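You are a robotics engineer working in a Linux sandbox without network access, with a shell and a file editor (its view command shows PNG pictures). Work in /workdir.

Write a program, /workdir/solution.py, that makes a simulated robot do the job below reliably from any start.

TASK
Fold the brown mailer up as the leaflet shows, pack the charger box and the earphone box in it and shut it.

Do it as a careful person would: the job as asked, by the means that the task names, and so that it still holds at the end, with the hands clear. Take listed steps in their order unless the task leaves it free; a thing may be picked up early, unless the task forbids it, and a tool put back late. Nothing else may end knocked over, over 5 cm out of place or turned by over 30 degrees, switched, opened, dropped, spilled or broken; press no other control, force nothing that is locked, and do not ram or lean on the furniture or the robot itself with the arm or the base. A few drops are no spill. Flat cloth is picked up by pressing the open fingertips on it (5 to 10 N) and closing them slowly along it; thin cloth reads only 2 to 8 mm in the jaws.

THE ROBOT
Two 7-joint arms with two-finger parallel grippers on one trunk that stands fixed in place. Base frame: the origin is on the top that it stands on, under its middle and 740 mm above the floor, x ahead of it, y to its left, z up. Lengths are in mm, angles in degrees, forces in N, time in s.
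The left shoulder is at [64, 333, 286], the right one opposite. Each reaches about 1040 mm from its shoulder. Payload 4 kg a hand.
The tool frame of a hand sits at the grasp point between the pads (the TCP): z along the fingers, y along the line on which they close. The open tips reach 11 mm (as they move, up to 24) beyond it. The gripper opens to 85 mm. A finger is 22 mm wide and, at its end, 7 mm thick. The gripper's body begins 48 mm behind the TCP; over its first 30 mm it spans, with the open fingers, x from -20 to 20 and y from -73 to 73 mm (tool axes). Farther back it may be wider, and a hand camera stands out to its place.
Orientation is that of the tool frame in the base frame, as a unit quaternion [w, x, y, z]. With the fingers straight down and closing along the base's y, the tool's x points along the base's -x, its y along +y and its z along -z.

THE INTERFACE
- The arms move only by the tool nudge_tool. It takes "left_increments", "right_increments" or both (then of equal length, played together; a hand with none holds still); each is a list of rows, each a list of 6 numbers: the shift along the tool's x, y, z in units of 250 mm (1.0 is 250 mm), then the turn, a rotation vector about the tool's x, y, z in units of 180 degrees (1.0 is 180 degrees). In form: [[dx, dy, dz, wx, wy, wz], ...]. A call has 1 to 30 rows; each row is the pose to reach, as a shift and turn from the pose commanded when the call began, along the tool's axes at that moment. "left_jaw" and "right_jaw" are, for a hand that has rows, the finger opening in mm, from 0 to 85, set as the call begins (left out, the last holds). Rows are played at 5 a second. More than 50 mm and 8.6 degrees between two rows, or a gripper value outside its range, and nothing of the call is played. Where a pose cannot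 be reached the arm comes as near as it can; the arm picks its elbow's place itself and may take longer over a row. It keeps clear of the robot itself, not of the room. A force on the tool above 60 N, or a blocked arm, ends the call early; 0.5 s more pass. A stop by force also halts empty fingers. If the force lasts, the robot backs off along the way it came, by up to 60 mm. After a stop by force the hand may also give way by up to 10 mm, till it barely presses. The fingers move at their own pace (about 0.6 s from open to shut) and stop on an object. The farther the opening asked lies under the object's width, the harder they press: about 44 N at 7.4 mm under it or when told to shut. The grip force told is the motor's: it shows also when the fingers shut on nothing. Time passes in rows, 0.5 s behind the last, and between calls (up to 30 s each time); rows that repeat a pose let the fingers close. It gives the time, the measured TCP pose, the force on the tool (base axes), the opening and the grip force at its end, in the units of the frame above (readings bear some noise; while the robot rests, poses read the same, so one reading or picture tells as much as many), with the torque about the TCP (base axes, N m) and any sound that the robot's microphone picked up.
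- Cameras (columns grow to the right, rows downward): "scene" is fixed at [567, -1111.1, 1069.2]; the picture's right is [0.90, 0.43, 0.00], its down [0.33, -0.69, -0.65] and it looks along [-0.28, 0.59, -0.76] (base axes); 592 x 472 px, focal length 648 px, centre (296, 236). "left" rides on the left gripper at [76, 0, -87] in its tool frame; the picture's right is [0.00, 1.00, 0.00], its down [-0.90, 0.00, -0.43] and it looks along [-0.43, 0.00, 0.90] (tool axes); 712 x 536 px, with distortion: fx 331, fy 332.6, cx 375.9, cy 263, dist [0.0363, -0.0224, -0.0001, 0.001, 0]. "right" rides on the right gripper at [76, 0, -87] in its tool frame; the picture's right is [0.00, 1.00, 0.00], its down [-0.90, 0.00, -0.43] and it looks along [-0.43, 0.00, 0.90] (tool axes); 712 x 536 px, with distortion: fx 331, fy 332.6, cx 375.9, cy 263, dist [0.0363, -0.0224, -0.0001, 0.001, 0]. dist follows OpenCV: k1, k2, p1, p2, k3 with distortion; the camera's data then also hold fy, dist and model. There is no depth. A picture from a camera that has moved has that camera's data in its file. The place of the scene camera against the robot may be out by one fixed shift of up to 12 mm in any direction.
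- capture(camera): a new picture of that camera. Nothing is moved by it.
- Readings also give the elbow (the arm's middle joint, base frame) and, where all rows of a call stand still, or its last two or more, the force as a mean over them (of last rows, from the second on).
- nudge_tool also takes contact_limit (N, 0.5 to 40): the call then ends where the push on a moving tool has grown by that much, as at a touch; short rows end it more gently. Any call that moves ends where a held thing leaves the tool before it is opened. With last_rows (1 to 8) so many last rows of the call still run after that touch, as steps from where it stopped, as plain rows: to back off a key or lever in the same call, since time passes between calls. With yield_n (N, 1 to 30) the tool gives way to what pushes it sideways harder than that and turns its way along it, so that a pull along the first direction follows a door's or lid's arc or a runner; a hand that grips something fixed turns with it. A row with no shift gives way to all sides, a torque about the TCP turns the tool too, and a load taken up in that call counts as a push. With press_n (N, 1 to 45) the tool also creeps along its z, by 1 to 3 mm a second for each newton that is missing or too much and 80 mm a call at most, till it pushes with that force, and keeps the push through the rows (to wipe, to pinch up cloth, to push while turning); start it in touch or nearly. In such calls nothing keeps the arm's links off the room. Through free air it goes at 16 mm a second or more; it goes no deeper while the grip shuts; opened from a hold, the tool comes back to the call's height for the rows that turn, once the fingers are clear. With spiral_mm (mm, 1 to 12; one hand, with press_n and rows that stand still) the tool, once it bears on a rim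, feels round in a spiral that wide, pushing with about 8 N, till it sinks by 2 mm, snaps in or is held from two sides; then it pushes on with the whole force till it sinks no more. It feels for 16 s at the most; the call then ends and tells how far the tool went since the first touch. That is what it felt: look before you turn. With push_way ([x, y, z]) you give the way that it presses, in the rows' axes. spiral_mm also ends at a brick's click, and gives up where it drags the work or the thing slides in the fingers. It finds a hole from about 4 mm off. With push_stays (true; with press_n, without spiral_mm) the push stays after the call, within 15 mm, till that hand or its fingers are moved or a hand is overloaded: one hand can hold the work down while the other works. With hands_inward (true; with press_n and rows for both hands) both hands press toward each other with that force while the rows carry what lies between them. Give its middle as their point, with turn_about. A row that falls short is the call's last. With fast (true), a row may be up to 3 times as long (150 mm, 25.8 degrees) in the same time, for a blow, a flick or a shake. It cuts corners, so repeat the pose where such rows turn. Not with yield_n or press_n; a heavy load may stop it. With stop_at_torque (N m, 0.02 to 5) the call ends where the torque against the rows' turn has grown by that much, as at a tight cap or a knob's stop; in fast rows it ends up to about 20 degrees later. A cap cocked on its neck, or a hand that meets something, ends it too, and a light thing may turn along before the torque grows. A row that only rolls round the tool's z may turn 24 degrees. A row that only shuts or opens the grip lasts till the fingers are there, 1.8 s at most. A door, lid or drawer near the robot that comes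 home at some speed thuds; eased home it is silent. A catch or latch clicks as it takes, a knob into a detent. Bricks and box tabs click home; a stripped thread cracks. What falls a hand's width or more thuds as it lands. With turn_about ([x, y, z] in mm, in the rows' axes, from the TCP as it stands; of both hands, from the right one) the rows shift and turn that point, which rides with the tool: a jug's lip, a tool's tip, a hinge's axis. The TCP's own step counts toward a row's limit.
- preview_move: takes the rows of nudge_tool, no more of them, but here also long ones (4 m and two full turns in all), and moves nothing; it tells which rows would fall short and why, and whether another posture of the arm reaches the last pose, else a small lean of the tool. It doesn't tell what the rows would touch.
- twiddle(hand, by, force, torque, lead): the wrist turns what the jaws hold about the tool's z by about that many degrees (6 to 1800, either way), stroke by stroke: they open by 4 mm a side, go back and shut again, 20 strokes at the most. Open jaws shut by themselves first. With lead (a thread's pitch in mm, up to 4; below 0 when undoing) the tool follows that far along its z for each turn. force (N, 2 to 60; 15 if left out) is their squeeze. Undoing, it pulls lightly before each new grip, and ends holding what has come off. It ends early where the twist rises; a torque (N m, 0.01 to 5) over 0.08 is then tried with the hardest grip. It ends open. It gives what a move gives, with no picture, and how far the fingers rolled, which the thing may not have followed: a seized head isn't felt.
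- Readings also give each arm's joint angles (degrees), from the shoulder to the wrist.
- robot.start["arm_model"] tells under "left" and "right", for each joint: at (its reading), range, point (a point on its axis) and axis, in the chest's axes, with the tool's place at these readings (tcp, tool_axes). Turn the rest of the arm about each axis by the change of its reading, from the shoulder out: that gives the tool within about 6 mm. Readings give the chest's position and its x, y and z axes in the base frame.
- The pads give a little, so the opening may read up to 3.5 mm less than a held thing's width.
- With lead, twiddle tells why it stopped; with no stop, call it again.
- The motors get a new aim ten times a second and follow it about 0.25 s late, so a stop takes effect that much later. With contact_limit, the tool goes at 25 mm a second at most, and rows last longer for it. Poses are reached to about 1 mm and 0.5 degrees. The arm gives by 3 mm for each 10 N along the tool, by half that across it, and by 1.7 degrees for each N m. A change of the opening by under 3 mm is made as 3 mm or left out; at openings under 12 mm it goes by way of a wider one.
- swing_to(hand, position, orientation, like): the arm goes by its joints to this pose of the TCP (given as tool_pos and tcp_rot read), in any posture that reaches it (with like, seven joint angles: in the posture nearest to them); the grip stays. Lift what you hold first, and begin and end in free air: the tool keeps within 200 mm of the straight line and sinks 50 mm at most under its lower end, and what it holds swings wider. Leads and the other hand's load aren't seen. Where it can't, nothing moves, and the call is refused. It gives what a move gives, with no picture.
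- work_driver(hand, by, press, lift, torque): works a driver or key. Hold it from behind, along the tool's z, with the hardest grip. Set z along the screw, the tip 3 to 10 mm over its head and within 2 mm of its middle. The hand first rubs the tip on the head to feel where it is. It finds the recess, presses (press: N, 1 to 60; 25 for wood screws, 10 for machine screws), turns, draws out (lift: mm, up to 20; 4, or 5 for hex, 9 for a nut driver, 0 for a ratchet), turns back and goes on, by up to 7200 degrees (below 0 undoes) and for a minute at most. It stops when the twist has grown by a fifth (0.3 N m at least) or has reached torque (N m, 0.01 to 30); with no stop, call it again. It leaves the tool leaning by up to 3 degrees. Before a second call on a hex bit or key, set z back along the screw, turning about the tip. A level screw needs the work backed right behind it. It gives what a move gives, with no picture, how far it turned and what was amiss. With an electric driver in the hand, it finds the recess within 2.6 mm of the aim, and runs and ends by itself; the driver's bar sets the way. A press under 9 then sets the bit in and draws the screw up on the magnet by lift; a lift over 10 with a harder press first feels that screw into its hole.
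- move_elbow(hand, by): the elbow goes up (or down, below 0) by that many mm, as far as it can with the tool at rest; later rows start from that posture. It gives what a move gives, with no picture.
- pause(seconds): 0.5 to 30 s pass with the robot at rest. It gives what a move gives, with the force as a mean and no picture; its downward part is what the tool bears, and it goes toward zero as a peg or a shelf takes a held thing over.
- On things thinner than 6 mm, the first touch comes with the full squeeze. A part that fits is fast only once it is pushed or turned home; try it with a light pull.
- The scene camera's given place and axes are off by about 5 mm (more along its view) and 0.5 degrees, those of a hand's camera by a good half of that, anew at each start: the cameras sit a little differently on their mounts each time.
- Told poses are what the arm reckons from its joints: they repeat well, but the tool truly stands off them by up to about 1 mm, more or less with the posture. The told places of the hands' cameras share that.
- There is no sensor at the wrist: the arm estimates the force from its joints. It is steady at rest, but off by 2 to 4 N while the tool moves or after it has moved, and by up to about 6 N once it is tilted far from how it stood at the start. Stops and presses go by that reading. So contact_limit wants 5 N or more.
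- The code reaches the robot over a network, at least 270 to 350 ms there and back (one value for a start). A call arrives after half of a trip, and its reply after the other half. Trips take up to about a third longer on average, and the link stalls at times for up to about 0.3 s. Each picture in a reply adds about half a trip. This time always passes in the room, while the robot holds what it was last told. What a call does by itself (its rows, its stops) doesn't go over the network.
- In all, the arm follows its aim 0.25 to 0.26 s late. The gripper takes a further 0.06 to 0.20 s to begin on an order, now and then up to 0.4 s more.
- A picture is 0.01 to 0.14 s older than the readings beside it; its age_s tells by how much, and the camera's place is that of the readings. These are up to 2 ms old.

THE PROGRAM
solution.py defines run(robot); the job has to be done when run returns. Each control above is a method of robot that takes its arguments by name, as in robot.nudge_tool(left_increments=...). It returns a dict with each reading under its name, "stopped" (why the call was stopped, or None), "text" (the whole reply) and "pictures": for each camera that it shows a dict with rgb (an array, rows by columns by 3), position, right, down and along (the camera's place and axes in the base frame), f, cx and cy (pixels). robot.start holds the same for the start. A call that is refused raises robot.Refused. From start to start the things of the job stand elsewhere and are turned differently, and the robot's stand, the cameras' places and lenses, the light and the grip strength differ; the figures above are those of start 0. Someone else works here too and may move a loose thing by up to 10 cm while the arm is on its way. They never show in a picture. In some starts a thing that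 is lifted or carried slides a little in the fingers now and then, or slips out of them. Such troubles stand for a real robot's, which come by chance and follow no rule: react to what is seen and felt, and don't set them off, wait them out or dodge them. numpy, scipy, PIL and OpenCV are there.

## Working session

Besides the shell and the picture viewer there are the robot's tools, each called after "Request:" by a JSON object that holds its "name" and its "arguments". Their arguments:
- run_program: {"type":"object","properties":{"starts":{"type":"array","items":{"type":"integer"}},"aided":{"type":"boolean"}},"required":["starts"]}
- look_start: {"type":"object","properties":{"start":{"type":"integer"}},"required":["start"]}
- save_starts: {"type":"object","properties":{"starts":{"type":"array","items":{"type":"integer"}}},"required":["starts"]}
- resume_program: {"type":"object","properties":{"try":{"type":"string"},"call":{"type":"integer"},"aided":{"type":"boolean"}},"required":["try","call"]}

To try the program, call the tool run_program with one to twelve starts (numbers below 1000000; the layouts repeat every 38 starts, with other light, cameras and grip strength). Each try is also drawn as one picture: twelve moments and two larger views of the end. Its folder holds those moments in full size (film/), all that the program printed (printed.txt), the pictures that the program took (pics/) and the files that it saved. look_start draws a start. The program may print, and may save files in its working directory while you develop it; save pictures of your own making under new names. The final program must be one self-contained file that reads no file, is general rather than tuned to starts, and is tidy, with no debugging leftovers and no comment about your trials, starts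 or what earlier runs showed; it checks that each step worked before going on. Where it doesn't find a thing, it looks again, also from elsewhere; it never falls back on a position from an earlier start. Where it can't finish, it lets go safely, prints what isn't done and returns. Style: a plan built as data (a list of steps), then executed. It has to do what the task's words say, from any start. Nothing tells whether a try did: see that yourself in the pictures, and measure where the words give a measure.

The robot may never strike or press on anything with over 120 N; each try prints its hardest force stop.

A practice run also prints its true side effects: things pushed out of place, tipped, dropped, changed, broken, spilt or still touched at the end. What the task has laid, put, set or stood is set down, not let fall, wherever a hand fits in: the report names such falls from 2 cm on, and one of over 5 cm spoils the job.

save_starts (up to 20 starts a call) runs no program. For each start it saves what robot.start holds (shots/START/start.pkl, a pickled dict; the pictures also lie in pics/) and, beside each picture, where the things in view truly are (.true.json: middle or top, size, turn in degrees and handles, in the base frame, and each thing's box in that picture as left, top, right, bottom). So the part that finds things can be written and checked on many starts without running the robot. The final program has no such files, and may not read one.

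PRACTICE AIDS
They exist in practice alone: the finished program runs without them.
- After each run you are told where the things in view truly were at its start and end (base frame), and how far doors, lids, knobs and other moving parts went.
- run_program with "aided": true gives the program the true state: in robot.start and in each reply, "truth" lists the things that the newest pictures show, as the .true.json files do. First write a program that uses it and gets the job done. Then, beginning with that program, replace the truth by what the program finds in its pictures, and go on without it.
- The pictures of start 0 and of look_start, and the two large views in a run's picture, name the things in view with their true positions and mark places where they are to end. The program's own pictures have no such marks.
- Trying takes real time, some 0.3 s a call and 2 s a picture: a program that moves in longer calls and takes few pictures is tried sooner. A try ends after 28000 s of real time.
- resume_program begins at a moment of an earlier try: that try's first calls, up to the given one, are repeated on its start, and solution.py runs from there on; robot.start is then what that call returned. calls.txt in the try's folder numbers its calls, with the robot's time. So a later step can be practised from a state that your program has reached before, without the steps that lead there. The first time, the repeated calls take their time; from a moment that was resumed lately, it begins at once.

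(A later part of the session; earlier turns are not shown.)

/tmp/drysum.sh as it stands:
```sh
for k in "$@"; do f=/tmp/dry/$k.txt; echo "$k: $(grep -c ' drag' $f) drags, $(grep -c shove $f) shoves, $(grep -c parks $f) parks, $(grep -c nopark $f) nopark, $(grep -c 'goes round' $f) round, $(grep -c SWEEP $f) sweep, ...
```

Request:
{"name": "run_program", "arguments": {"starts": [271,273,278,279,282,287,288,294,298,302]}}

```text
start 271: the program ran to its end; ended at 1189 s after 502 calls; force stops 0; side effects: none; picture: runs/060_start271/film.png
truly, at the start (base frame, mm): brown mailer middle [166.0, -28.0, 2.0], turned 92.0 degrees; charger box middle [210.0, -335.0, 10.0], turned -141.0 degrees; brown mailer inside top [162.0, -28.0, 3.0], turned 92.0 degrees; earphone box middle [13.0, 224.0, 9.0], turned -137.0 degrees; brown mailer front wall middle [254.0, -25.0, 2.0], turned to 0.0 degrees (shut 90.0, open 0.0); brown mailer right front ear middle [249.0, 95.0, 2.0], turned to -0.0 degrees (shut 90.0, open 0.0)
truly, at the end (base frame, mm): brown mailer middle [201.0, -4.0, 2.0], turned 15.0 degrees; brown mailer right back ear middle [285.0, 50.0, 31.0], turned to 89.5 degrees (shut 90.0, open 0.0); brown mailer right wall top middle [293.0, 20.0, 64.0], turned to 92.8 degrees (shut 90.0, open 0.0); brown mailer front wall middle [215.0, -60.0, 33.0], turned to 89.2 degrees (shut 90.0, open 0.0); brown mailer tuck flap middle [215.0, -57.0, 32.0], turned to 88.4 degrees (shut 90.0, open 0.0); brown mailer right lid wing middle [285.0, 19.0, 39.0], turned to 90.2 degrees (shut 90.0, open 0.0); brown mailer right outer wall middle [296.0, 21.0, 33.0], turned to 89.6 degrees (shut 90.0, open 0.0); brown mailer right inner wall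 middle [289.0, 19.0, 33.0], turned to 86.5 degrees (shut 90.0, open 0.0); brown mailer back wall middle [187.0, 50.0, 33.0], turned to 91.2 degrees (shut 90.0, open 0.0); brown mailer right front ear middle [301.0, -11.0, 32.0], turned to 89.5 degrees (shut 90.0, open 0.0); brown mailer lid middle [201.0, -4.0, 62.0], turned to 91.2 degrees (shut 90.0, open 0.0); brown mailer left wall top middle [109.0, -29.0, 64.0], turned to 92.8 degrees (shut 90.0, open 0.0); brown mailer left lid wing middle [117.0, -26.0, 39.0], turned to 90.7 degrees (shut 90.0, open 0.0); brown mailer left inner wall middle [113.0, -28.0, 33.0], turned to 86.6 degrees (shut 90.0, open 0.0); brown mailer left outer wall middle [106.0, -29.0, 33.0], turned to 89.6 degrees (shut 90.0, open 0.0)
truly, parts that move: brown mailer front wall turns from 90 (shut) to 0 (open) degrees: 0 at the start, 0 to 147 on the way, 89.2 at the end; brown mailer right front ear turns from 90 (shut) to 0 (open) degrees: -0 at the start, -27.9 to 156.2 on the way, 89.5 at the end; brown mailer left front ear turns from 90 (shut) to 0 (open) degrees: -0 at the start, -27.9 to 155.1 on the way, 89.5 at the end; brown mailer right outer wall turns from 90 (shut) to 0 (open) degrees: -0 at the start, -0.4 to 90.4 on the way, 89.6 at the end; brown mailer right wall top turns from 90 (shut) to 0 (open) degrees: 0 at the start, -0.1 to 99.1 on the way, 92.8 at the end; brown mailer right inner wall turns from 90 (shut) to 0 (open) degrees: 0 at the start, 0 to 109.7 on the way, 86.5 at the end; brown mailer right back ear turns from 90 (shut) to 0 (open) degrees: 0 at the start, -56.9 to 151.5 on the way, 89.5 at the end; brown mailer back wall turns from 90 (shut) to 0 (open) degrees: -0 at the start, -0.1 to 155.6 on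 the way, 91.2 at the end
The mailer is folded, packed and shut.

start 273: the program ran to its end; ended at 1061 s after 454 calls; force stops 0; side effects: none; picture: runs/060_start273/film.png
truly, at the start (base frame, mm): brown mailer middle [230.0, -406.0, 2.0], turned -54.0 degrees; charger box middle [96.0, -102.0, 10.0], turned 64.0 degrees; brown mailer inside top [233.0, -404.0, 3.0], turned -54.0 degrees; earphone box middle [603.0, -584.0, 9.0], turned -9.0 degrees; brown mailer right back ear middle [370.0, -453.0, 2.0], turned to 0.0 degrees (shut 90.0, open 0.0); brown mailer right inner wall middle [346.0, -568.0, 2.0], turned to 0.0 degrees (shut 90.0, open 0.0); brown mailer right wall top middle [326.0, -540.0, 2.0], turned to 0.0 degrees (shut 90.0, open 0.0); brown mailer right lid wing middle [436.0, -394.0, 2.0], turned to 0.0 degrees (shut 90.0, open 0.0); mailer leaflet middle [585.0, -152.0, 133.0], turned -48.0 degrees; brown mailer right outer wall middle [306.0, -512.0, 2.0], turned to -0.0 degrees (shut 90.0, open 0.0); brown mailer left lid wing middle [308.0, -215.0, 2.0], turned to 0.0 degrees (shut 90.0, open 0.0); brown mailer back wall middle [302.0, -355.0, 2.0], turned to -0.0 degrees (shut 90.0, open 0.0); brown mailer right front ear middle [229.0, -554.0, 2.0], turned to -0.0 degrees (shut 90.0, open 0.0); brown mailer lid middle [372.0, -304.0, 2.0], turned to -0.0 degrees (shut 90.0, open 0.0); brown mailer tuck flap middle [439.0, -256.0, 2.0], turned to -0.0 degrees (shut 90.0, open 0.0); brown mailer left back ear middle [231.0, -258.0, 2.0], turned to 0.0 degrees (shut 90.0, open 0.0)
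truly, at the end (base frame, mm): brown mailer left wall top middle [397.0, -300.0, 64.0], turned to 93.1 degrees (shut 90.0, open 0.0); brown mailer back wall middle [290.0, -274.0, 33.0], turned to 91.1 degrees (shut 90.0, open 0.0); brown mailer left lid wing middle [390.0, -295.0, 39.0], turned to 91.1 degrees (shut 90.0, open 0.0); brown mailer left outer wall middle [400.0, -302.0, 33.0], turned to 89.6 degrees (shut 90.0, open 0.0); brown mailer left inner wall middle [395.0, -298.0, 33.0], turned to 86.2 degrees (shut 90.0, open 0.0); brown mailer right wall top middle [260.0, -168.0, 64.0], turned to 92.5 degrees (shut 90.0, open 0.0); brown mailer lid middle [328.0, -234.0, 62.0], turned to 91.3 degrees (shut 90.0, open 0.0); brown mailer right front ear middle [282.0, -145.0, 32.0], turned to 89.5 degrees (shut 90.0, open 0.0); brown mailer right outer wall middle [258.0, -166.0, 33.0], turned to 89.6 degrees (shut 90.0, open 0.0); brown mailer left front ear middle [419.0, -277.0, 32.0], turned to 89.5 degrees (shut 90.0, open 0.0); brown mailer right inner wall middle [263.0, -171.0, 33.0], turned to 86.9 degrees (shut 90.0, open 0.0); brown mailer right lid wing middle [266.0, -175.0, 39.0], turned to 91.6 degrees (shut 90.0, open 0.0); brown mailer tuck flap middle [366.0, -195.0, 32.0], turned to 88.3 degrees (shut 90.0, open 0.0); brown mailer front wall middle [368.0, -193.0, 33.0], turned to 89.2 degrees (shut 90.0, open 0.0)
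truly, parts that move: brown mailer right back ear turns from 90 (shut) to 0 (open) degrees: 0 at the start, -66.9 to 153.3 on the way, 89.5 at the end; brown mailer right inner wall turns from 90 (shut) to 0 (open) degrees: 0 at the start, 0 to 108.6 on the way, 86.9 at the end; brown mailer right wall top turns from 90 (shut) to 0 (open) degrees: 0 at the start, 0 to 98.7 on the way, 92.5 at the end; brown mailer right lid wing turns from 90 (shut) to 0 (open) degrees: 0 at the start, 0 to 155.2 on the way, 91.6 at the end; brown mailer right outer wall turns from 90 (shut) to 0 (open) degrees: -0 at the start, -0 to 90.4 on the way, 89.6 at the end; brown mailer left lid wing turns from 90 (shut) to 0 (open) degrees: 0 at the start, -1.5 to 153.9 on the way, 91.1 at the end; brown mailer back wall turns from 90 (shut) to 0 (open) degrees: -0 at the start, -0.1 to 158.7 on the way, 91.1 at the end; brown mailer right front ear turns from 90 (shut) to 0 (open) degrees: -0 at the start, -27.9 to 155.9 on the way, 89.5 at the end
The mailer is folded, packed and shut.

start 278: the program ran to its end; ended at 966 s after 430 calls; force stops 0; side effects: none; picture: runs/060_start278/film.png
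truly, at the start (base frame, mm): brown mailer middle [231.0, 245.0, 2.0], turned 55.0 degrees; charger box middle [119.0, -56.0, 10.0], turned 114.0 degrees; brown mailer inside top [227.0, 247.0, 3.0], turned 55.0 degrees; earphone box middle [73.0, 760.0, 9.0], turned -111.0 degrees; brown mailer left front ear middle [232.0, 97.0, 2.0], turned to -0.0 degrees (shut 90.0, open 0.0); brown mailer front wall middle [302.0, 194.0, 2.0], turned to 0.0 degrees (shut 90.0, open 0.0); brown mailer right inner wall middle [345.0, 408.0, 2.0], turned to 0.0 degrees (shut 90.0, open 0.0); brown mailer right wall top middle [326.0, 380.0, 2.0], turned to 0.0 degrees (shut 90.0, open 0.0); brown mailer left outer wall middle [155.0, 139.0, 2.0], turned to -0.0 degrees (shut 90.0, open 0.0); brown mailer left wall top middle [135.0, 110.0, 2.0], turned to 0.0 degrees (shut 90.0, open 0.0); brown mailer left inner wall middle [116.0, 82.0, 2.0], turned to 0.0 degrees (shut 90.0, open 0.0); brown mailer right outer wall middle [306.0, 351.0, 2.0], turned to -0.0 degrees (shut 90.0, open 0.0); brown mailer right front ear middle [371.0, 293.0, 2.0], turned to -0.0 degrees (shut 90.0, open 0.0); brown mailer right back ear middle [229.0, 393.0, 2.0], turned to 0.0 degrees (shut 90.0, open 0.0); brown mailer left back ear middle [91.0, 197.0, 2.0], turned to 0.0 degrees (shut 90.0, open 0.0)
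truly, at the end (base frame, mm): brown mailer middle [243.0, 73.0, 2.0], turned 28.0 degrees; brown mailer front wall middle [270.0, 23.0, 33.0], turned to 89.2 degrees (shut 90.0, open 0.0); brown mailer right back ear middle [312.0, 145.0, 31.0], turned to 89.5 degrees (shut 90.0, open 0.0); brown mailer left wall top middle [159.0, 28.0, 64.0], turned to 93.3 degrees (shut 90.0, open 0.0); brown mailer lid middle [243.0, 73.0, 62.0], turned to 91.2 degrees (shut 90.0, open 0.0); brown mailer left lid wing middle [166.0, 33.0, 39.0], turned to 90.2 degrees (shut 90.0, open 0.0); brown mailer right outer wall middle [330.0, 120.0, 33.0], turned to 89.6 degrees (shut 90.0, open 0.0); brown mailer left outer wall middle [156.0, 26.0, 33.0], turned to 89.6 degrees (shut 90.0, open 0.0); brown mailer back wall middle [217.0, 122.0, 33.0], turned to 91.2 degrees (shut 90.0, open 0.0)
truly, parts that move: brown mailer left front ear turns from 90 (shut) to 0 (open) degrees: -0 at the start, -46.4 to 155.4 on the way, 89.5 at the end; brown mailer front wall turns from 90 (shut) to 0 (open) degrees: 0 at the start, 0 to 151.5 on the way, 89.2 at the end; brown mailer right inner wall turns from 90 (shut) to 0 (open) degrees: 0 at the start, 0 to 109.5 on the way, 86.6 at the end; brown mailer right wall top turns from 90 (shut) to 0 (open) degrees: 0 at the start, 0 to 98.5 on the way, 92.7 at the end; brown mailer left outer wall turns from 90 (shut) to 0 (open) degrees: -0 at the start, -0.1 to 90.3 on the way, 89.6 at the end; brown mailer left wall top turns from 90 (shut) to 0 (open) degrees: 0 at the start, -0.6 to 99 on the way, 93.3 at the end; brown mailer left inner wall turns from 90 (shut) to 0 (open) degrees: 0 at the start, -0.2 to 109.2 on the way, 86.1 at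 the end; brown mailer right outer wall turns from 90 (shut) to 0 (open) degrees: -0 at the start, -0 to 90 on the way, 89.6 at the end
The mailer is folded, packed and shut.

start 279: the program ran to its end; ended at 1053 s after 453 calls; force stops 0; side effects: none; picture: runs/060_start279/film.png
truly, at the start (base frame, mm): brown mailer middle [143.0, 152.0, 2.0], turned -104.0 degrees; charger box middle [61.0, 560.0, 10.0], turned 131.0 degrees; brown mailer inside top [147.0, 151.0, 3.0], turned -104.0 degrees; earphone box middle [293.0, -124.0, 9.0], turned 126.0 degrees; brown mailer tuck flap middle [393.0, 91.0, 2.0], turned to -0.0 degrees (shut 90.0, open 0.0); brown mailer lid middle [312.0, 110.0, 2.0], turned to -0.0 degrees (shut 90.0, open 0.0); brown mailer right lid wing middle [287.0, 3.0, 2.0], turned to 0.0 degrees (shut 90.0, open 0.0); mailer leaflet middle [547.0, 234.0, 133.0], turned -89.0 degrees; brown mailer back wall middle [229.0, 131.0, 2.0], turned to -0.0 degrees (shut 90.0, open 0.0); brown mailer left lid wing middle [339.0, 217.0, 2.0], turned to 0.0 degrees (shut 90.0, open 0.0); brown mailer right back ear middle [199.0, 15.0, 2.0], turned to 0.0 degrees (shut 90.0, open 0.0); brown mailer left back ear middle [255.0, 248.0, 2.0], turned to 0.0 degrees (shut 90.0, open 0.0); brown mailer right outer wall middle [112.0, 25.0, 2.0], turned to -0.0 degrees (shut 90.0, open 0.0); brown mailer right wall top middle [104.0, -9.0, 2.0], turned to 0.0 degrees (shut 90.0, open 0.0); brown mailer right inner wall middle [96.0, -42.0, 2.0], turned to 0.0 degrees (shut 90.0, open 0.0); brown mailer left outer wall middle [174.0, 278.0, 2.0], turned to -0.0 degrees (shut 90.0, open 0.0)
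truly, at the end (base frame, mm): brown mailer middle [366.0, -235.0, 2.0], turned 121.0 degrees; mailer leaflet middle [547.0, 234.0, 133.0], turned -89.0 degrees; brown mailer right wall top middle [316.0, -154.0, 64.0], turned to 92.7 degrees (shut 90.0, open 0.0); brown mailer right front ear middle [343.0, -138.0, 32.0], turned to 89.5 degrees (shut 90.0, open 0.0); brown mailer right outer wall middle [314.0, -151.0, 33.0], turned to 89.6 degrees (shut 90.0, open 0.0); brown mailer right lid wing middle [320.0, -162.0, 39.0], turned to 91.6 degrees (shut 90.0, open 0.0); brown mailer right inner wall middle [318.0, -157.0, 33.0], turned to 86.6 degrees (shut 90.0, open 0.0); brown mailer left wall top middle [415.0, -317.0, 64.0], turned to 93.4 degrees (shut 90.0, open 0.0); brown mailer back wall middle [318.0, -264.0, 33.0], turned to 91.2 degrees (shut 90.0, open 0.0); brown mailer left lid wing middle [410.0, -310.0, 39.0], turned to 90.6 degrees (shut 90.0, open 0.0); brown mailer left outer wall middle [417.0, -319.0, 33.0], turned to 89.6 degrees (shut 90.0, open 0.0); brown mailer left inner wall middle [413.0, -313.0, 33.0], turned to 85.9 degrees (shut 90.0, open 0.0); brown mailer lid middle [365.0, -236.0, 62.0], turned to 91.2 degrees (shut 90.0, open 0.0); brown mailer front wall middle [414.0, -206.0, 33.0], turned to 89.2 degrees (shut 90.0, open 0.0); brown mailer tuck flap middle [412.0, -207.0, 32.0], turned to 88.3 degrees (shut 90.0, open 0.0)
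truly, parts that move: brown mailer tuck flap turns from 90 (shut) to 0 (open) degrees: -0 at the start, -0 to 112.4 on the way, 88.3 at the end; brown mailer lid turns from 90 (shut) to 0 (open) degrees: -0 at the start, -2.5 to 91.3 on the way, 91.2 at the end; brown mailer right lid wing turns from 90 (shut) to 0 (open) degrees: 0 at the start, 0 to 155.9 on the way, 91.6 at the end; brown mailer back wall turns from 90 (shut) to 0 (open) degrees: -0 at the start, -0.2 to 152.9 on the way, 91.2 at the end; brown mailer left lid wing turns from 90 (shut) to 0 (open) degrees: 0 at the start, -1.6 to 152.5 on the way, 90.6 at the end; brown mailer right back ear turns from 90 (shut) to 0 (open) degrees: 0 at the start, -47.7 to 153.5 on the way, 89.5 at the end; brown mailer left back ear turns from 90 (shut) to 0 (open) degrees: 0 at the start, -47.7 to 155.3 on the way, 89.5 at the end; brown mailer right outer wall turns from 90 (shut) to 0 (open) degrees: -0 at the start, -0 to 90.4 on the way, 89.6 at the end
The mailer is folded, packed and shut.

start 282: the program ran to its end; ended at 986 s after 425 calls; force stops 0; side effects: none; picture: runs/060_start282/film.png
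truly, at the start (base frame, mm): brown mailer middle [214.0, 439.0, 2.0], turned -150.0 degrees; charger box middle [653.0, 528.0, 10.0], turned -166.0 degrees; brown mailer inside top [216.0, 436.0, 3.0], turned -150.0 degrees; earphone box middle [126.0, 80.0, 9.0], turned -104.0 degrees; mailer leaflet middle [439.0, 54.0, 133.0], turned -137.0 degrees; brown mailer left inner wall middle [386.0, 539.0, 2.0], turned to 0.0 degrees (shut 90.0, open 0.0); brown mailer left wall top middle [357.0, 522.0, 2.0], turned to 0.0 degrees (shut 90.0, open 0.0); brown mailer tuck flap middle [342.0, 216.0, 2.0], turned to -0.0 degrees (shut 90.0, open 0.0); brown mailer left outer wall middle [326.0, 504.0, 2.0], turned to -0.0 degrees (shut 90.0, open 0.0); brown mailer left back ear middle [361.0, 424.0, 2.0], turned to 0.0 degrees (shut 90.0, open 0.0); brown mailer left front ear middle [275.0, 574.0, 2.0], turned to -0.0 degrees (shut 90.0, open 0.0); brown mailer lid middle [300.0, 288.0, 2.0], turned to -0.0 degrees (shut 90.0, open 0.0); brown mailer right lid wing middle [205.0, 233.0, 2.0], turned to 0.0 degrees (shut 90.0, open 0.0); brown mailer left lid wing middle [396.0, 343.0, 2.0], turned to 0.0 degrees (shut 90.0, open 0.0); brown mailer back wall middle [258.0, 363.0, 2.0], turned to -0.0 degrees (shut 90.0, open 0.0); brown mailer front wall middle [170.0, 516.0, 2.0], turned to 0.0 degrees (shut 90.0, open 0.0)
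truly, at the end (base frame, mm): brown mailer middle [234.0, 193.0, 2.0], turned -46.0 degrees; brown mailer lid middle [235.0, 193.0, 62.0], turned to 91.2 degrees (shut 90.0, open 0.0); brown mailer right wall top middle [301.0, 125.0, 64.0], turned to 92.6 degrees (shut 90.0, open 0.0); brown mailer front wall middle [194.0, 153.0, 33.0], turned to 89.2 degrees (shut 90.0, open 0.0); brown mailer tuck flap middle [196.0, 155.0, 32.0], turned to 88.3 degrees (shut 90.0, open 0.0); brown mailer left wall top middle [168.0, 261.0, 64.0], turned to 93.3 degrees (shut 90.0, open 0.0); brown mailer right lid wing middle [296.0, 131.0, 39.0], turned to 90.0 degrees (shut 90.0, open 0.0); brown mailer right front ear middle [278.0, 102.0, 32.0], turned to 89.5 degrees (shut 90.0, open 0.0); brown mailer right inner wall middle [298.0, 127.0, 33.0], turned to 86.8 degrees (shut 90.0, open 0.0); brown mailer right outer wall middle [303.0, 122.0, 33.0], turned to 89.6 degrees (shut 90.0, open 0.0); brown mailer left lid wing middle [174.0, 255.0, 39.0], turned to 90.6 degrees (shut 90.0, open 0.0); brown mailer back wall middle [274.0, 232.0, 33.0], turned to 91.2 degrees (shut 90.0, open 0.0); brown mailer left inner wall middle [170.0, 258.0, 33.0], turned to 86.1 degrees (shut 90.0, open 0.0); brown mailer left outer wall middle [165.0, 263.0, 33.0], turned to 89.6 degrees (shut 90.0, open 0.0); mailer leaflet middle [439.0, 54.0, 133.0], turned -137.0 degrees
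truly, parts that move: brown mailer left inner wall turns from 90 (shut) to 0 (open) degrees: 0 at the start, 0 to 109.6 on the way, 86.1 at the end; brown mailer left wall top turns from 90 (shut) to 0 (open) degrees: 0 at the start, -1.1 to 99 on the way, 93.3 at the end; brown mailer tuck flap turns from 90 (shut) to 0 (open) degrees: -0 at the start, -0 to 117.7 on the way, 88.3 at the end; brown mailer left outer wall turns from 90 (shut) to 0 (open) degrees: -0 at the start, -0.1 to 90.3 on the way, 89.6 at the end; brown mailer left back ear turns from 90 (shut) to 0 (open) degrees: 0 at the start, -52.3 to 159.7 on the way, 89.5 at the end; brown mailer left front ear turns from 90 (shut) to 0 (open) degrees: -0 at the start, -27.9 to 154.1 on the way, 89.5 at the end; brown mailer lid turns from 90 (shut) to 0 (open) degrees: -0 at the start, -3 to 91.3 on the way, 91.2 at the end; brown mailer right lid wing turns from 90 (shut) to 0 (open) degrees: 0 at the start, 0 to 154.7 on the way, 90 at the end
The mailer is folded, packed and shut.

start 287: the program ran to its end; ended at 1078 s after 462 calls; force stops 0; side effects: none; picture: runs/060_start287/film.png
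truly, at the start (base frame, mm): brown mailer middle [74.0, -163.0, 2.0], turned -86.0 degrees; charger box middle [278.0, 199.0, 10.0], turned 132.0 degrees; brown mailer inside top [78.0, -163.0, 3.0], turned -86.0 degrees; earphone box middle [392.0, -468.0, 9.0], turned 142.0 degrees; mailer leaflet middle [544.0, -139.0, 133.0], turned -84.0 degrees; brown mailer tuck flap middle [330.0, -145.0, 2.0], turned to -0.0 degrees (shut 90.0, open 0.0); brown mailer left lid wing middle [240.0, -40.0, 2.0], turned to 0.0 degrees (shut 90.0, open 0.0); brown mailer lid middle [248.0, -150.0, 2.0], turned to -0.0 degrees (shut 90.0, open 0.0); brown mailer left back ear middle [152.0, -37.0, 2.0], turned to 0.0 degrees (shut 90.0, open 0.0); brown mailer back wall middle [162.0, -157.0, 2.0], turned to -0.0 degrees (shut 90.0, open 0.0); brown mailer right lid wing middle [256.0, -260.0, 2.0], turned to 0.0 degrees (shut 90.0, open 0.0); brown mailer left outer wall middle [64.0, -33.0, 2.0], turned to -0.0 degrees (shut 90.0, open 0.0); brown mailer left wall top middle [62.0, 2.0, 2.0], turned to 0.0 degrees (shut 90.0, open 0.0); brown mailer left inner wall middle [59.0, 36.0, 2.0], turned to 0.0 degrees (shut 90.0, open 0.0); brown mailer right back ear middle [169.0, -276.0, 2.0], turned to 0.0 degrees (shut 90.0, open 0.0)
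truly, at the end (base frame, mm): brown mailer middle [332.0, -276.0, 2.0], turned 91.0 degrees; brown mailer left wall top middle [334.0, -371.0, 64.0], turned to 93.5 degrees (shut 90.0, open 0.0); brown mailer left outer wall middle [334.0, -374.0, 33.0], turned to 89.6 degrees (shut 90.0, open 0.0); brown mailer left lid wing middle [333.0, -362.0, 39.0], turned to 90.8 degrees (shut 90.0, open 0.0); brown mailer left inner wall middle [334.0, -367.0, 33.0], turned to 85.9 degrees (shut 90.0, open 0.0); brown mailer back wall middle [276.0, -277.0, 33.0], turned to 90.9 degrees (shut 90.0, open 0.0); brown mailer lid middle [331.0, -276.0, 62.0], turned to 91.5 degrees (shut 90.0, open 0.0); brown mailer right wall top middle [329.0, -180.0, 64.0], turned to 93.0 degrees (shut 90.0, open 0.0); brown mailer right back ear middle [299.0, -181.0, 31.0], turned to 89.5 degrees (shut 90.0, open 0.0); brown mailer right outer wall middle [329.0, -177.0, 33.0], turned to 89.6 degrees (shut 90.0, open 0.0); brown mailer right lid wing middle [328.0, -189.0, 39.0], turned to 91.5 degrees (shut 90.0, open 0.0); brown mailer right inner wall middle [330.0, -184.0, 33.0], turned to 86.3 degrees (shut 90.0, open 0.0); brown mailer front wall middle [389.0, -274.0, 33.0], turned to 89.4 degrees (shut 90.0, open 0.0)
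truly, parts that move: brown mailer tuck flap turns from 90 (shut) to 0 (open) degrees: -0 at the start, -0 to 111.1 on the way, 88.1 at the end; brown mailer left lid wing turns from 90 (shut) to 0 (open) degrees: 0 at the start, -1.5 to 153 on the way, 90.8 at the end; brown mailer lid turns from 90 (shut) to 0 (open) degrees: -0 at the start, -2.2 to 91.5 on the way, 91.5 at the end; brown mailer left back ear turns from 90 (shut) to 0 (open) degrees: 0 at the start, -47.6 to 155 on the way, 89.5 at the end; brown mailer back wall turns from 90 (shut) to 0 (open) degrees: -0 at the start, -0.1 to 152.9 on the way, 90.9 at the end; brown mailer right lid wing turns from 90 (shut) to 0 (open) degrees: 0 at the start, 0 to 155 on the way, 91.5 at the end; brown mailer left outer wall turns from 90 (shut) to 0 (open) degrees: -0 at the start, -0.1 to 90 on the way, 89.6 at the end; brown mailer left wall top turns from 90 (shut) to 0 (open) degrees: 0 at the start, -1.1 to 98.7 on the way, 93.5 at the end
The mailer is folded, packed and shut.

start 288: the program ran to its end; ended at 1106 s after 482 calls; force stops 0; side effects: none; picture: runs/060_start288/film.png
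truly, at the start (base frame, mm): brown mailer middle [286.0, -411.0, 2.0], turned -79.0 degrees; charger box middle [145.0, -134.0, 10.0], turned -37.0 degrees; brown mailer inside top [290.0, -411.0, 3.0], turned -79.0 degrees; earphone box middle [582.0, -581.0, 9.0], turned -150.0 degrees; mailer leaflet middle [470.0, -51.0, 133.0], turned -34.0 degrees; brown mailer right inner wall middle [323.0, -607.0, 2.0], turned to 0.0 degrees (shut 90.0, open 0.0); brown mailer right back ear middle [393.0, -513.0, 2.0], turned to 0.0 degrees (shut 90.0, open 0.0); brown mailer right wall top middle [317.0, -573.0, 2.0], turned to 0.0 degrees (shut 90.0, open 0.0); brown mailer right lid wing middle [478.0, -488.0, 2.0], turned to 0.0 degrees (shut 90.0, open 0.0); brown mailer right outer wall middle [310.0, -539.0, 2.0], turned to -0.0 degrees (shut 90.0, open 0.0); brown mailer right front ear middle [223.0, -545.0, 2.0], turned to -0.0 degrees (shut 90.0, open 0.0); brown mailer back wall middle [373.0, -395.0, 2.0], turned to -0.0 degrees (shut 90.0, open 0.0); brown mailer lid middle [458.0, -379.0, 2.0], turned to -0.0 degrees (shut 90.0, open 0.0); brown mailer tuck flap middle [539.0, -364.0, 2.0], turned to -0.0 degrees (shut 90.0, open 0.0); brown mailer left inner wall middle [250.0, -216.0, 2.0], turned to 0.0 degrees (shut 90.0, open 0.0); brown mailer left back ear middle [349.0, -278.0, 2.0], turned to 0.0 degrees (shut 90.0, open 0.0)
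truly, at the end (base frame, mm): brown mailer middle [355.0, -317.0, 2.0], turned 90.0 degrees; brown mailer left wall top middle [355.0, -412.0, 64.0], turned to 93.1 degrees (shut 90.0, open 0.0); brown mailer left outer wall middle [355.0, -416.0, 33.0], turned to 89.6 degrees (shut 90.0, open 0.0); brown mailer left lid wing middle [354.0, -403.0, 39.0], turned to 91.8 degrees (shut 90.0, open 0.0); brown mailer left inner wall middle [355.0, -409.0, 33.0], turned to 86.2 degrees (shut 90.0, open 0.0); mailer leaflet middle [470.0, -51.0, 133.0], turned -34.0 degrees; brown mailer back wall middle [299.0, -317.0, 33.0], turned to 90.9 degrees (shut 90.0, open 0.0); brown mailer lid middle [354.0, -317.0, 62.0], turned to 91.5 degrees (shut 90.0, open 0.0); brown mailer right wall top middle [354.0, -222.0, 64.0], turned to 92.9 degrees (shut 90.0, open 0.0); brown mailer right back ear middle [323.0, -222.0, 31.0], turned to 89.5 degrees (shut 90.0, open 0.0); brown mailer right outer wall middle [354.0, -219.0, 33.0], turned to 89.6 degrees (shut 90.0, open 0.0); brown mailer right inner wall middle [354.0, -226.0, 33.0], turned to 86.5 degrees (shut 90.0, open 0.0); brown mailer tuck flap middle [408.0, -317.0, 32.0], turned to 88.1 degrees (shut 90.0, open 0.0); brown mailer front wall middle [412.0, -317.0, 33.0], turned to 89.3 degrees (shut 90.0, open 0.0)
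truly, parts that move: brown mailer right inner wall turns from 90 (shut) to 0 (open) degrees: 0 at the start, 0 to 109.4 on the way, 86.5 at the end; brown mailer right back ear turns from 90 (shut) to 0 (open) degrees: 0 at the start, -56.7 to 155.1 on the way, 89.5 at the end; brown mailer right wall top turns from 90 (shut) to 0 (open) degrees: 0 at the start, 0 to 99.1 on the way, 92.9 at the end; brown mailer right lid wing turns from 90 (shut) to 0 (open) degrees: 0 at the start, 0 to 154.1 on the way, 91.4 at the end; brown mailer right outer wall turns from 90 (shut) to 0 (open) degrees: -0 at the start, -0 to 90.4 on the way, 89.6 at the end; brown mailer right front ear turns from 90 (shut) to 0 (open) degrees: -0 at the start, -21.5 to 159 on the way, 89.5 at the end; brown mailer back wall turns from 90 (shut) to 0 (open) degrees: -0 at the start, -0.1 to 155.5 on the way, 90.9 at the end; brown mailer lid turns from 90 (shut) to 0 (open) degrees: -0 at the start, -3.4 to 91.5 on the way, 91.5 at the end
The mailer is folded, packed and shut.

start 294: the program ran to its end; ended at 1266 s after 526 calls; force stops 0; side effects: none; picture: runs/060_start294/film.png
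truly, at the start (base frame, mm): brown mailer middle [252.0, 456.0, 2.0], turned -158.0 degrees; charger box middle [513.0, 698.0, 10.0], turned 25.0 degrees; brown mailer inside top [254.0, 452.0, 3.0], turned -158.0 degrees; earphone box middle [99.0, 165.0, 9.0], turned -177.0 degrees; mailer leaflet middle [462.0, 71.0, 133.0], turned -144.0 degrees; brown mailer tuck flap middle [348.0, 217.0, 2.0], turned to -0.0 degrees (shut 90.0, open 0.0); brown mailer left outer wall middle [373.0, 504.0, 2.0], turned to -0.0 degrees (shut 90.0, open 0.0); brown mailer left wall top middle [405.0, 517.0, 2.0], turned to 0.0 degrees (shut 90.0, open 0.0); brown mailer left inner wall middle [437.0, 530.0, 2.0], turned to 0.0 degrees (shut 90.0, open 0.0); brown mailer left back ear middle [396.0, 420.0, 2.0], turned to 0.0 degrees (shut 90.0, open 0.0); brown mailer left front ear middle [331.0, 581.0, 2.0], turned to -0.0 degrees (shut 90.0, open 0.0); brown mailer lid middle [317.0, 294.0, 2.0], turned to -0.0 degrees (shut 90.0, open 0.0); brown mailer right lid wing middle [215.0, 252.0, 2.0], turned to 0.0 degrees (shut 90.0, open 0.0); brown mailer back wall middle [285.0, 374.0, 2.0], turned to -0.0 degrees (shut 90.0, open 0.0); brown mailer left lid wing middle [419.0, 335.0, 2.0], turned to 0.0 degrees (shut 90.0, open 0.0); brown mailer front wall middle [219.0, 537.0, 2.0], turned to 0.0 degrees (shut 90.0, open 0.0)
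truly, at the end (base frame, mm): brown mailer middle [367.0, 280.0, 2.0], turned 65.0 degrees; earphone box middle [343.0, 260.0, 12.0], turned 155.0 degrees; mailer leaflet middle [462.0, 71.0, 133.0], turned -144.0 degrees; brown mailer left lid wing middle [334.0, 199.0, 76.0], turned to 90.3 degrees (shut 90.0, open 0.0); brown mailer left wall top middle [327.0, 193.0, 64.0], turned to 92.5 degrees (shut 90.0, open 0.0); brown mailer right back ear middle [378.0, 379.0, 31.0], turned to 89.5 degrees (shut 90.0, open 0.0); brown mailer right lid wing middle [406.0, 357.0, 76.0], turned to 89.8 degrees (shut 90.0, open 0.0); brown mailer right wall top middle [406.0, 366.0, 64.0], turned to 92.7 degrees (shut 90.0, open 0.0); brown mailer left outer wall middle [326.0, 190.0, 33.0], turned to 89.6 degrees (shut 90.0, open 0.0); brown mailer left inner wall middle [329.0, 197.0, 33.0], turned to 86.8 degrees (shut 90.0, open 0.0); brown mailer lid middle [358.0, 284.0, 95.0], turned to 54.6 degrees (shut 90.0, open 0.0); brown mailer back wall middle [316.0, 303.0, 33.0], turned to 91.2 degrees (shut 90.0, open 0.0); brown mailer right outer wall middle [408.0, 369.0, 33.0], turned to 89.6 degrees (shut 90.0, open 0.0); brown mailer right inner wall middle [405.0, 363.0, 33.0], turned to 86.6 degrees (shut 90.0, open 0.0); brown mailer tuck flap middle [424.0, 253.0, 122.0], turned to 42.5 degrees (shut 90.0, open 0.0); brown mailer front wall middle [418.0, 256.0, 33.0], turned to 90.9 degrees (shut 90.0, open 0.0)
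truly, parts that move: brown mailer tuck flap turns from 90 (shut) to 0 (open) degrees: -0 at the start, -0 to 104.2 on the way, 42.5 at the end; brown mailer left outer wall turns from 90 (shut) to 0 (open) degrees: -0 at the start, -0 to 90.1 on the way, 89.6 at the end; brown mailer left wall top turns from 90 (shut) to 0 (open) degrees: 0 at the start, -1.1 to 98.5 on the way, 92.5 at the end; brown mailer left inner wall turns from 90 (shut) to 0 (open) degrees: 0 at the start, 0 to 109.3 on the way, 86.8 at the end; brown mailer left back ear turns from 90 (shut) to 0 (open) degrees: 0 at the start, -52 to 162.8 on the way, 89.5 at the end; brown mailer left front ear turns from 90 (shut) to 0 (open) degrees: -0 at the start, -36.5 to 153.9 on the way, 89.5 at the end; brown mailer lid turns from 90 (shut) to 0 (open) degrees: -0 at the start, -3.4 to 87.5 on the way, 54.6 at the end; brown mailer right lid wing turns from 90 (shut) to 0 (open) degrees: 0 at the start, 0 to 153.6 on the way, 89.8 at the end
Stopped: it didn't stay so.  Not done: shut

start 298: the program ran to its end; ended at 1007 s after 442 calls; force stops 0; side effects: none; picture: runs/060_start298/film.png
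truly, at the start (base frame, mm): brown mailer middle [171.0, 32.0, 2.0], turned 50.0 degrees; charger box middle [197.0, -376.0, 10.0], turned -17.0 degrees; brown mailer inside top [168.0, 35.0, 3.0], turned 50.0 degrees; earphone box middle [171.0, 351.0, 9.0], turned 6.0 degrees; brown mailer right inner wall middle [298.0, 185.0, 2.0], turned to 0.0 degrees (shut 90.0, open 0.0); brown mailer right wall top middle [276.0, 159.0, 2.0], turned to 0.0 degrees (shut 90.0, open 0.0); brown mailer right front ear middle [314.0, 69.0, 2.0], turned to -0.0 degrees (shut 90.0, open 0.0); brown mailer right outer wall middle [254.0, 132.0, 2.0], turned to -0.0 degrees (shut 90.0, open 0.0); brown mailer right back ear middle [181.0, 180.0, 2.0], turned to 0.0 degrees (shut 90.0, open 0.0); brown mailer front wall middle [238.0, -24.0, 2.0], turned to 0.0 degrees (shut 90.0, open 0.0)
truly, at the end (base frame, mm): brown mailer middle [244.0, -127.0, 2.0], turned 29.0 degrees; brown mailer lid middle [244.0, -127.0, 62.0], turned to 91.2 degrees (shut 90.0, open 0.0); brown mailer right wall top middle [327.0, -81.0, 64.0], turned to 93.9 degrees (shut 90.0, open 0.0); brown mailer front wall middle [271.0, -177.0, 33.0], turned to 89.2 degrees (shut 90.0, open 0.0); brown mailer tuck flap middle [270.0, -175.0, 32.0], turned to 88.4 degrees (shut 90.0, open 0.0); brown mailer left wall top middle [161.0, -173.0, 64.0], turned to 93.2 degrees (shut 90.0, open 0.0); brown mailer right lid wing middle [319.0, -85.0, 39.0], turned to 91.2 degrees (shut 90.0, open 0.0); brown mailer right inner wall middle [324.0, -83.0, 33.0], turned to 85.4 degrees (shut 90.0, open 0.0); brown mailer right front ear middle [343.0, -109.0, 32.0], turned to 89.5 degrees (shut 90.0, open 0.0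); brown mailer right outer wall middle [330.0, -80.0, 33.0], turned to 89.6 degrees (shut 90.0, open 0.0); brown mailer back wall middle [217.0, -78.0, 33.0], turned to 91.2 degrees (shut 90.0, open 0.0); brown mailer right back ear middle [312.0, -54.0, 31.0], turned to 89.5 degrees (shut 90.0, open 0.0); brown mailer left lid wing middle [168.0, -168.0, 39.0], turned to 91.3 degrees (shut 90.0, open 0.0); brown mailer left inner wall middle [164.0, -171.0, 33.0], turned to 86.1 degrees (shut 90.0, open 0.0); brown mailer left outer wall middle [158.0, -175.0, 33.0], turned to 89.6 degrees (shut 90.0, open 0.0)
truly, parts that move: brown mailer right inner wall turns from 90 (shut) to 0 (open) degrees: 0 at the start, 0 to 109.8 on the way, 85.4 at the end; brown mailer right wall top turns from 90 (shut) to 0 (open) degrees: 0 at the start, 0 to 98.9 on the way, 93.9 at the end; brown mailer right front ear turns from 90 (shut) to 0 (open) degrees: -0 at the start, -27.9 to 156.2 on the way, 89.5 at the end; brown mailer right outer wall turns from 90 (shut) to 0 (open) degrees: -0 at the start, -1.1 to 90.4 on the way, 89.6 at the end; brown mailer right back ear turns from 90 (shut) to 0 (open) degrees: 0 at the start, -50 to 152.8 on the way, 89.5 at the end; brown mailer front wall turns from 90 (shut) to 0 (open) degrees: 0 at the start, 0 to 146.8 on the way, 89.2 at the end; brown mailer left front ear turns from 90 (shut) to 0 (open) degrees: -0 at the start, -27.9 to 153.5 on the way, 89.5 at the end; brown mailer left outer wall turns from 90 (shut) to 0 (open) degrees: -0 at the start, -0 to 90.4 on the way, 89.6 at the end
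The mailer is folded, packed and shut.

start 302: the program ran to its end; ended at 1106 s after 461 calls; force stops 0; side effects: none; picture: runs/060_start302/film.png
truly, at the start (base frame, mm): brown mailer middle [257.0, -216.0, 2.0], turned 59.0 degrees; charger box middle [233.0, -515.0, 10.0], turned -52.0 degrees; brown mailer inside top [254.0, -214.0, 3.0], turned 59.0 degrees; earphone box middle [186.0, 102.0, 9.0], turned 127.0 degrees; brown mailer left front ear middle [269.0, -364.0, 2.0], turned to -0.0 degrees (shut 90.0, open 0.0); brown mailer front wall middle [332.0, -262.0, 2.0], turned to 0.0 degrees (shut 90.0, open 0.0); brown mailer right inner wall middle [361.0, -46.0, 2.0], turned to 0.0 degrees (shut 90.0, open 0.0); brown mailer left outer wall middle [190.0, -327.0, 2.0], turned to -0.0 degrees (shut 90.0, open 0.0); brown mailer left wall top middle [172.0, -357.0, 2.0], turned to 0.0 degrees (shut 90.0, open 0.0); brown mailer right front ear middle [394.0, -159.0, 2.0], turned to -0.0 degrees (shut 90.0, open 0.0); brown mailer right wall top middle [343.0, -75.0, 2.0], turned to 0.0 degrees (shut 90.0, open 0.0); brown mailer left inner wall middle [154.0, -386.0, 2.0], turned to 0.0 degrees (shut 90.0, open 0.0); brown mailer right outer wall middle [325.0, -105.0, 2.0], turned to -0.0 degrees (shut 90.0, open 0.0); brown mailer left back ear middle [121.0, -273.0, 2.0], turned to 0.0 degrees (shut 90.0, open 0.0); brown mailer right back ear middle [246.0, -69.0, 2.0], turned to 0.0 degrees (shut 90.0, open 0.0)
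truly, at the end (base frame, mm): brown mailer middle [284.0, -327.0, 2.0], turned 44.0 degrees; brown mailer inside top [281.0, -324.0, 3.0], turned 44.0 degrees; brown mailer left wall top middle [216.0, -394.0, 64.0], turned to 93.4 degrees (shut 90.0, open 0.0); brown mailer left front ear middle [238.0, -416.0, 32.0], turned to 89.5 degrees (shut 90.0, open 0.0); brown mailer left outer wall middle [213.0, -396.0, 33.0], turned to 89.6 degrees (shut 90.0, open 0.0); brown mailer left lid wing middle [221.0, -387.0, 39.0], turned to 90.8 degrees (shut 90.0, open 0.0); brown mailer left inner wall middle [218.0, -391.0, 33.0], turned to 86.0 degrees (shut 90.0, open 0.0); brown mailer lid middle [284.0, -327.0, 62.0], turned to 91.2 degrees (shut 90.0, open 0.0); brown mailer front wall middle [324.0, -368.0, 33.0], turned to 89.2 degrees (shut 90.0, open 0.0); brown mailer tuck flap middle [322.0, -366.0, 32.0], turned to 88.4 degrees (shut 90.0, open 0.0); brown mailer back wall middle [245.0, -287.0, 33.0], turned to 91.2 degrees (shut 90.0, open 0.0); brown mailer right wall top middle [353.0, -261.0, 64.0], turned to 93.3 degrees (shut 90.0, open 0.0); brown mailer right back ear middle [331.0, -239.0, 31.0], turned to 89.5 degrees (shut 90.0, open 0.0); brown mailer right lid wing middle [346.0, -266.0, 39.0], turned to 90.6 degrees (shut 90.0, open 0.0); brown mailer right outer wall middle [355.0, -259.0, 33.0], turned to 89.6 degrees (shut 90.0, open 0.0)
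truly, parts that move: brown mailer left front ear turns from 90 (shut) to 0 (open) degrees: -0 at the start, -36.1 to 154.2 on the way, 89.5 at the end; brown mailer front wall turns from 90 (shut) to 0 (open) degrees: 0 at the start, 0 to 148.8 on the way, 89.2 at the end; brown mailer right inner wall turns from 90 (shut) to 0 (open) degrees: 0 at the start, 0 to 109.8 on the way, 86 at the end; brown mailer left outer wall turns from 90 (shut) to 0 (open) degrees: -0 at the start, -0 to 90.4 on the way, 89.6 at the end; brown mailer left wall top turns from 90 (shut) to 0 (open) degrees: 0 at the start, -1 to 99 on the way, 93.4 at the end; brown mailer right front ear turns from 90 (shut) to 0 (open) degrees: -0 at the start, -36.1 to 155 on the way, 89.5 at the end; brown mailer right wall top turns from 90 (shut) to 0 (open) degrees: 0 at the start, 0 to 98.9 on the way, 93.3 at the end; brown mailer left inner wall turns from 90 (shut) to 0 (open) degrees: 0 at the start, 0 to 109.3 on the way, 86 at the end
The mailer is folded, packed and shut.
```

```bash
cd /workdir; /tmp/drysum.sh 2 3 4 17 23 32 1 8 9 10 15 18 19 20 24 25 26 27 30 31 33 34 35 37; ls runs/060_start294/pics | grep png | sort -n | tail -42 | tr '\n' ' '; grep -n "def shut_step" -A48 src/p3_steps.py
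```

```text
2: 4 drags, 1 shoves, 0 parks, 0 nopark, 0 round, 0 sweep, 0 halts, minroom 14.7 17.6 24.6  | The mailer is folded, packed and shut.  885   90 END calls 284 pics 99
3: 3 drags, 1 shoves, 2 parks, 0 nopark, 0 round, 0 sweep, 0 halts, minroom 12.9 13.2 16.7  | The mailer is folded, packed and shut.  861  692 END calls 288 pics 101
4: 3 drags, 2 shoves, 1 parks, 0 nopark, 0 round, 0 sweep, 0 halts, minroom 20.9 22.4 24.1  | The mailer is folded, packed and shut.  894  171 END calls 285 pics 101
17: 3 drags, 1 shoves, 2 parks, 0 nopark, 0 round, 0 sweep, 0 halts, minroom 12.9 13.2 16.8  | The mailer is folded, packed and shut.  899  132 END calls 289 pics 101
23: 4 drags, 1 shoves, 2 parks, 0 nopark, 0 round, 0 sweep, 0 halts, minroom 7.7 15.8 22.4  | The mailer is folded, packed and shut.  912  183 END calls 288 pics 103
32: 3 drags, 0 shoves, 2 parks, 0 nopark, 0 round, 0 sweep, 0 halts, minroom 12.9 13.0 16.5  | The mailer is folded, packed and shut.  849  157 END calls 281 pics 99
1: 3 drags, 0 shoves, 2 parks, 0 nopark, 0 round, 0 sweep, 0 halts, minroom 12.9 12.9 14.2  | The mailer is folded, packed and shut.  870  136 END calls 282 pics 99
8: 3 drags, 1 shoves, 1 parks, 0 nopark, 0 round, 0 sweep, 0 halts, minroom 9.1 10.8 12.9  | The mailer is folded, packed and shut.  832  154 END calls 271 pics 99
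9: 3 drags, 0 shoves, 1 parks, 0 nopark, 0 round, 0 sweep, 0 halts, minroom 9.1 11.0 13.6  | The mailer is folded, packed and shut.  873  112 END calls 278 pics 97
10: 3 drags, 0 shoves, 1 parks, 0 nopark, 0 round, 0 sweep, 0 halts, minroom 10.2 15.3 20.6  | The mailer is folded, packed and shut.  830  111 END calls 259 pics 97
15: 2 drags, 0 shoves, 2 parks, 0 nopark, 0 round, 0 sweep, 0 halts, minroom 14.3 20.6 24.8  | The mailer is folded, packed and shut.  832  108 END calls 260 pics 97
18: 2 drags, 0 shoves, 2 parks, 0 nopark, 0 round, 0 sweep, 0 halts, minroom 12.9 13.3 14.3  | The mailer is folded, packed and shut.  830  100 END calls 259 pics 97
19: 5 drags, 0 shoves, 2 parks, 0 nopark, 0 round, 0 sweep, 0 halts, minroom 8.8 14.2 26.8  | The mailer is folded, packed and shut.  922   88 END calls 289 pics 103
20: 4 drags, 0 shoves, 1 parks, 0 nopark, 0 round, 0 sweep, 0 halts, minroom 15.1 16.7 24.7  | The mailer is folded, packed and shut.  876  109 END calls 280 pics 99
24: 2 drags, 0 shoves, 1 parks, 0 nopark, 0 round, 0 sweep, 0 halts, minroom 13.6 14.3 16.7  | The mailer is folded, packed and shut.  837  102 END calls 261 pics 95
25: 4 drags, 0 shoves, 2 parks, 0 nopark, 0 round, 0 sweep, 0 halts, minroom 12.4 15.2 26.8  | The mailer is folded, packed and shut.  916  130 END calls 291 pics 101
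26: 3 drags, 0 shoves, 2 parks, 0 nopark, 0 round, 0 sweep, 0 halts, minroom 9.1 11.2 12.9  | The mailer is folded, packed and shut.  863  128 END calls 279 pics 99
27: 3 drags, 0 shoves, 1 parks, 0 nopark, 0 round, 0 sweep, 0 halts, minroom 14.3 20.3 20.6  | The mailer is folded, packed and shut.  840  119 END calls 265 pics 97
30: 3 drags, 0 shoves, 2 parks, 0 nopark, 0 round, 0 sweep, 0 halts, minroom 12.9 13.0 16.5  | The mailer is folded, packed and shut.  863  168 END calls 286 pics 99
31: 0 drags, 0 shoves, 0 parks, 0 nopark, 0 round, 0 sweep, 0 halts, minroom  |  
33: 4 drags, 0 shoves, 1 parks, 0 nopark, 0 round, 0 sweep, 0 halts, minroom 19.0 26.8 27.3  | The mailer is folded, packed and shut.  853   73 END calls 266 pics 95
34: 4 drags, 0 shoves, 1 parks, 0 nopark, 0 round, 0 sweep, 0 halts, minroom 11.2 13.6 20.8  | The mailer is folded, packed and shut.  863   89 END calls 269 pics 95
35: 2 drags, 0 shoves, 1 parks, 0 nopark, 0 round, 0 sweep, 0 halts, minroom 10.2 12.9 13.3  | The mailer is folded, packed and shut.  792   87 END calls 247 pics 91
37: 3 drags, 0 shoves, 1 parks, 0 nopark, 0 round, 0 sweep, 0 halts, minroom 12.0 12.9 13.1  | The mailer is folded, packed and shut.  825  104 END calls 264 pics 93
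371_left.png 377_left.png 384_left.png 385_scene.png 394_scene.png 395_left.png 399_scene.png 400_left.png 407_scene.png 408_left.png 416_scene.png 417_right.png 421_right.png 426_right.png 427_scene.png 435_scene.png 436_right.png 441_scene.png 442_left.png 443_right.png 463_scene.png 464_left.png 467_scene.png 468_left.png 469_right.png 483_scene.png 484_left.png 487_scene.png 488_left.png 489_right.png 505_scene.png 506_left.png 508_scene.png 509_left.png 510_right.png 525_scene.png 526_left.png 532_scene.png 533_left.png 534_right.png 552_scene.png 553_right.png 412:def shut_step(folds=FLAT):
413-    """Set the fingers astride the lid and its flap, tuck that in and press the lid home."""
414-    opening, lid, flap = 60.0, min(folds["lid"], 48), max(folds["flap"], 45)
415-    lids = np.r_[lid, np.linspace(lid, 54, 7), 59, 66]
416-    total = lids + np.r_[flap, np.interp(range(7), (0, 1, 3, 6), (flap, 68, 94, 121)), 121, 117]
417-    outer = stack(cos(total), sin(total))
418-    front = (on_lid(lids, 109.5) - CARD / 2 * stack(cos(lids), sin(lids))
419-             + 41 * turned(outer, 90) + CARD / 2 * outer)
420-    front[0] += 30 * outer[0]
421-    under = ((on_lid(lids, 0) - front) * stack(cos(lids), sin(lids))).sum(-1)
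422-    lean = np.maximum(lids - np.degrees(np.arccos(np.clip(under / opening, -1, 1))), -8)
423-    rear = np.r_[front + opening * stack(cos(lean), sin(lean)),
424-                 on_lid(np.array([72, 78, 85, 91.5]), np.array([46, 52, 57, 60]))]
425-    lean = np.r_[lean, 11, 7, 1, -5]
426-    middle = rear - opening / 2 * stack(cos(lean), sin(lean))
427-    ways = []
428-    for u, along, yaw in itertools.product((-40, 0, 40), (-14, 0, 14), (0, 180)):
429-        rise = 11 * abs(sin(along))
430-        keys = stack(u, middle[:, 0], middle[:, 1] + rise, yaw, along, -lean, opening)
431-        keys = drawn_back(keys, -shortfall(opening))
432-        top = stack(u, -34, 66 + rise, yaw, along, 0, 0)
433-        ways.append([Stroke([drawn_back(keys[0], 30), keys[0]], 25), Stroke(keys[1:-6], 10),
434-                     Stroke(keys[-6:], 7, 8, exact=True),
435-                     Stroke(shifted(keys[-1], y=-8, z=75), 12), Stroke(shifted(top, z=65), 6),
436-                     Stroke(top, 6, 12, presses=16), Stroke(shifted(top, z=120), 14)])
437-    return Fold("shut", ways, backstops(), {"lid": 90, "flap": 90},
438-                {"lid": (80, 82), "flap": (76, 76)}, line=(90, 30), felt=True, anew=shut_step,
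439-                mishaps=[{"lid": lid, "flap": flap}
440-                         for lid, flap in ((20, 70), (85, 60), (63, 105))])
441-
442-
443-BOX_OPENING = 74.0
444-BOX_GRIPS = np.array([stack(along, 0, 5 + 0.3 * abs(side), yaw, lean, side, BOX_OPENING)
445-                      for along in (0, -14, 14, -27, 27) for lean in (0, -12, 12, -24, 24, -36, 36)
446-                      for side in (0, -10, 10) for yaw in (0, 180)])
447-LEVEL = np.array([1, 1, 1, 1, 1, 0, 1])     # a box that is gripped aslant comes to sit square
448-LOAD_RADIUS = 11.0
449-
450-
451-def load_of(name, grip):
452-    """Points all round a held box, along the hand's axes."""
453-    half = BOXES[name] / 2 - [7, 7, 0]
454-    points = np.array([(x, y, 1) for x in np.linspace(-1, 1, 5) for y in (-1, 0, 1)]) * half
455-    return (points - grip[:3]) @ hand_axes(grip).T
456-
457-
458-class Pack:
459-    """A step that sets a box down in the tray, lengthwise from front to back."""
460-    grips = np.array([pose(along, 0, 5.5, 0, lean, 0, BOX_OPENING)
```

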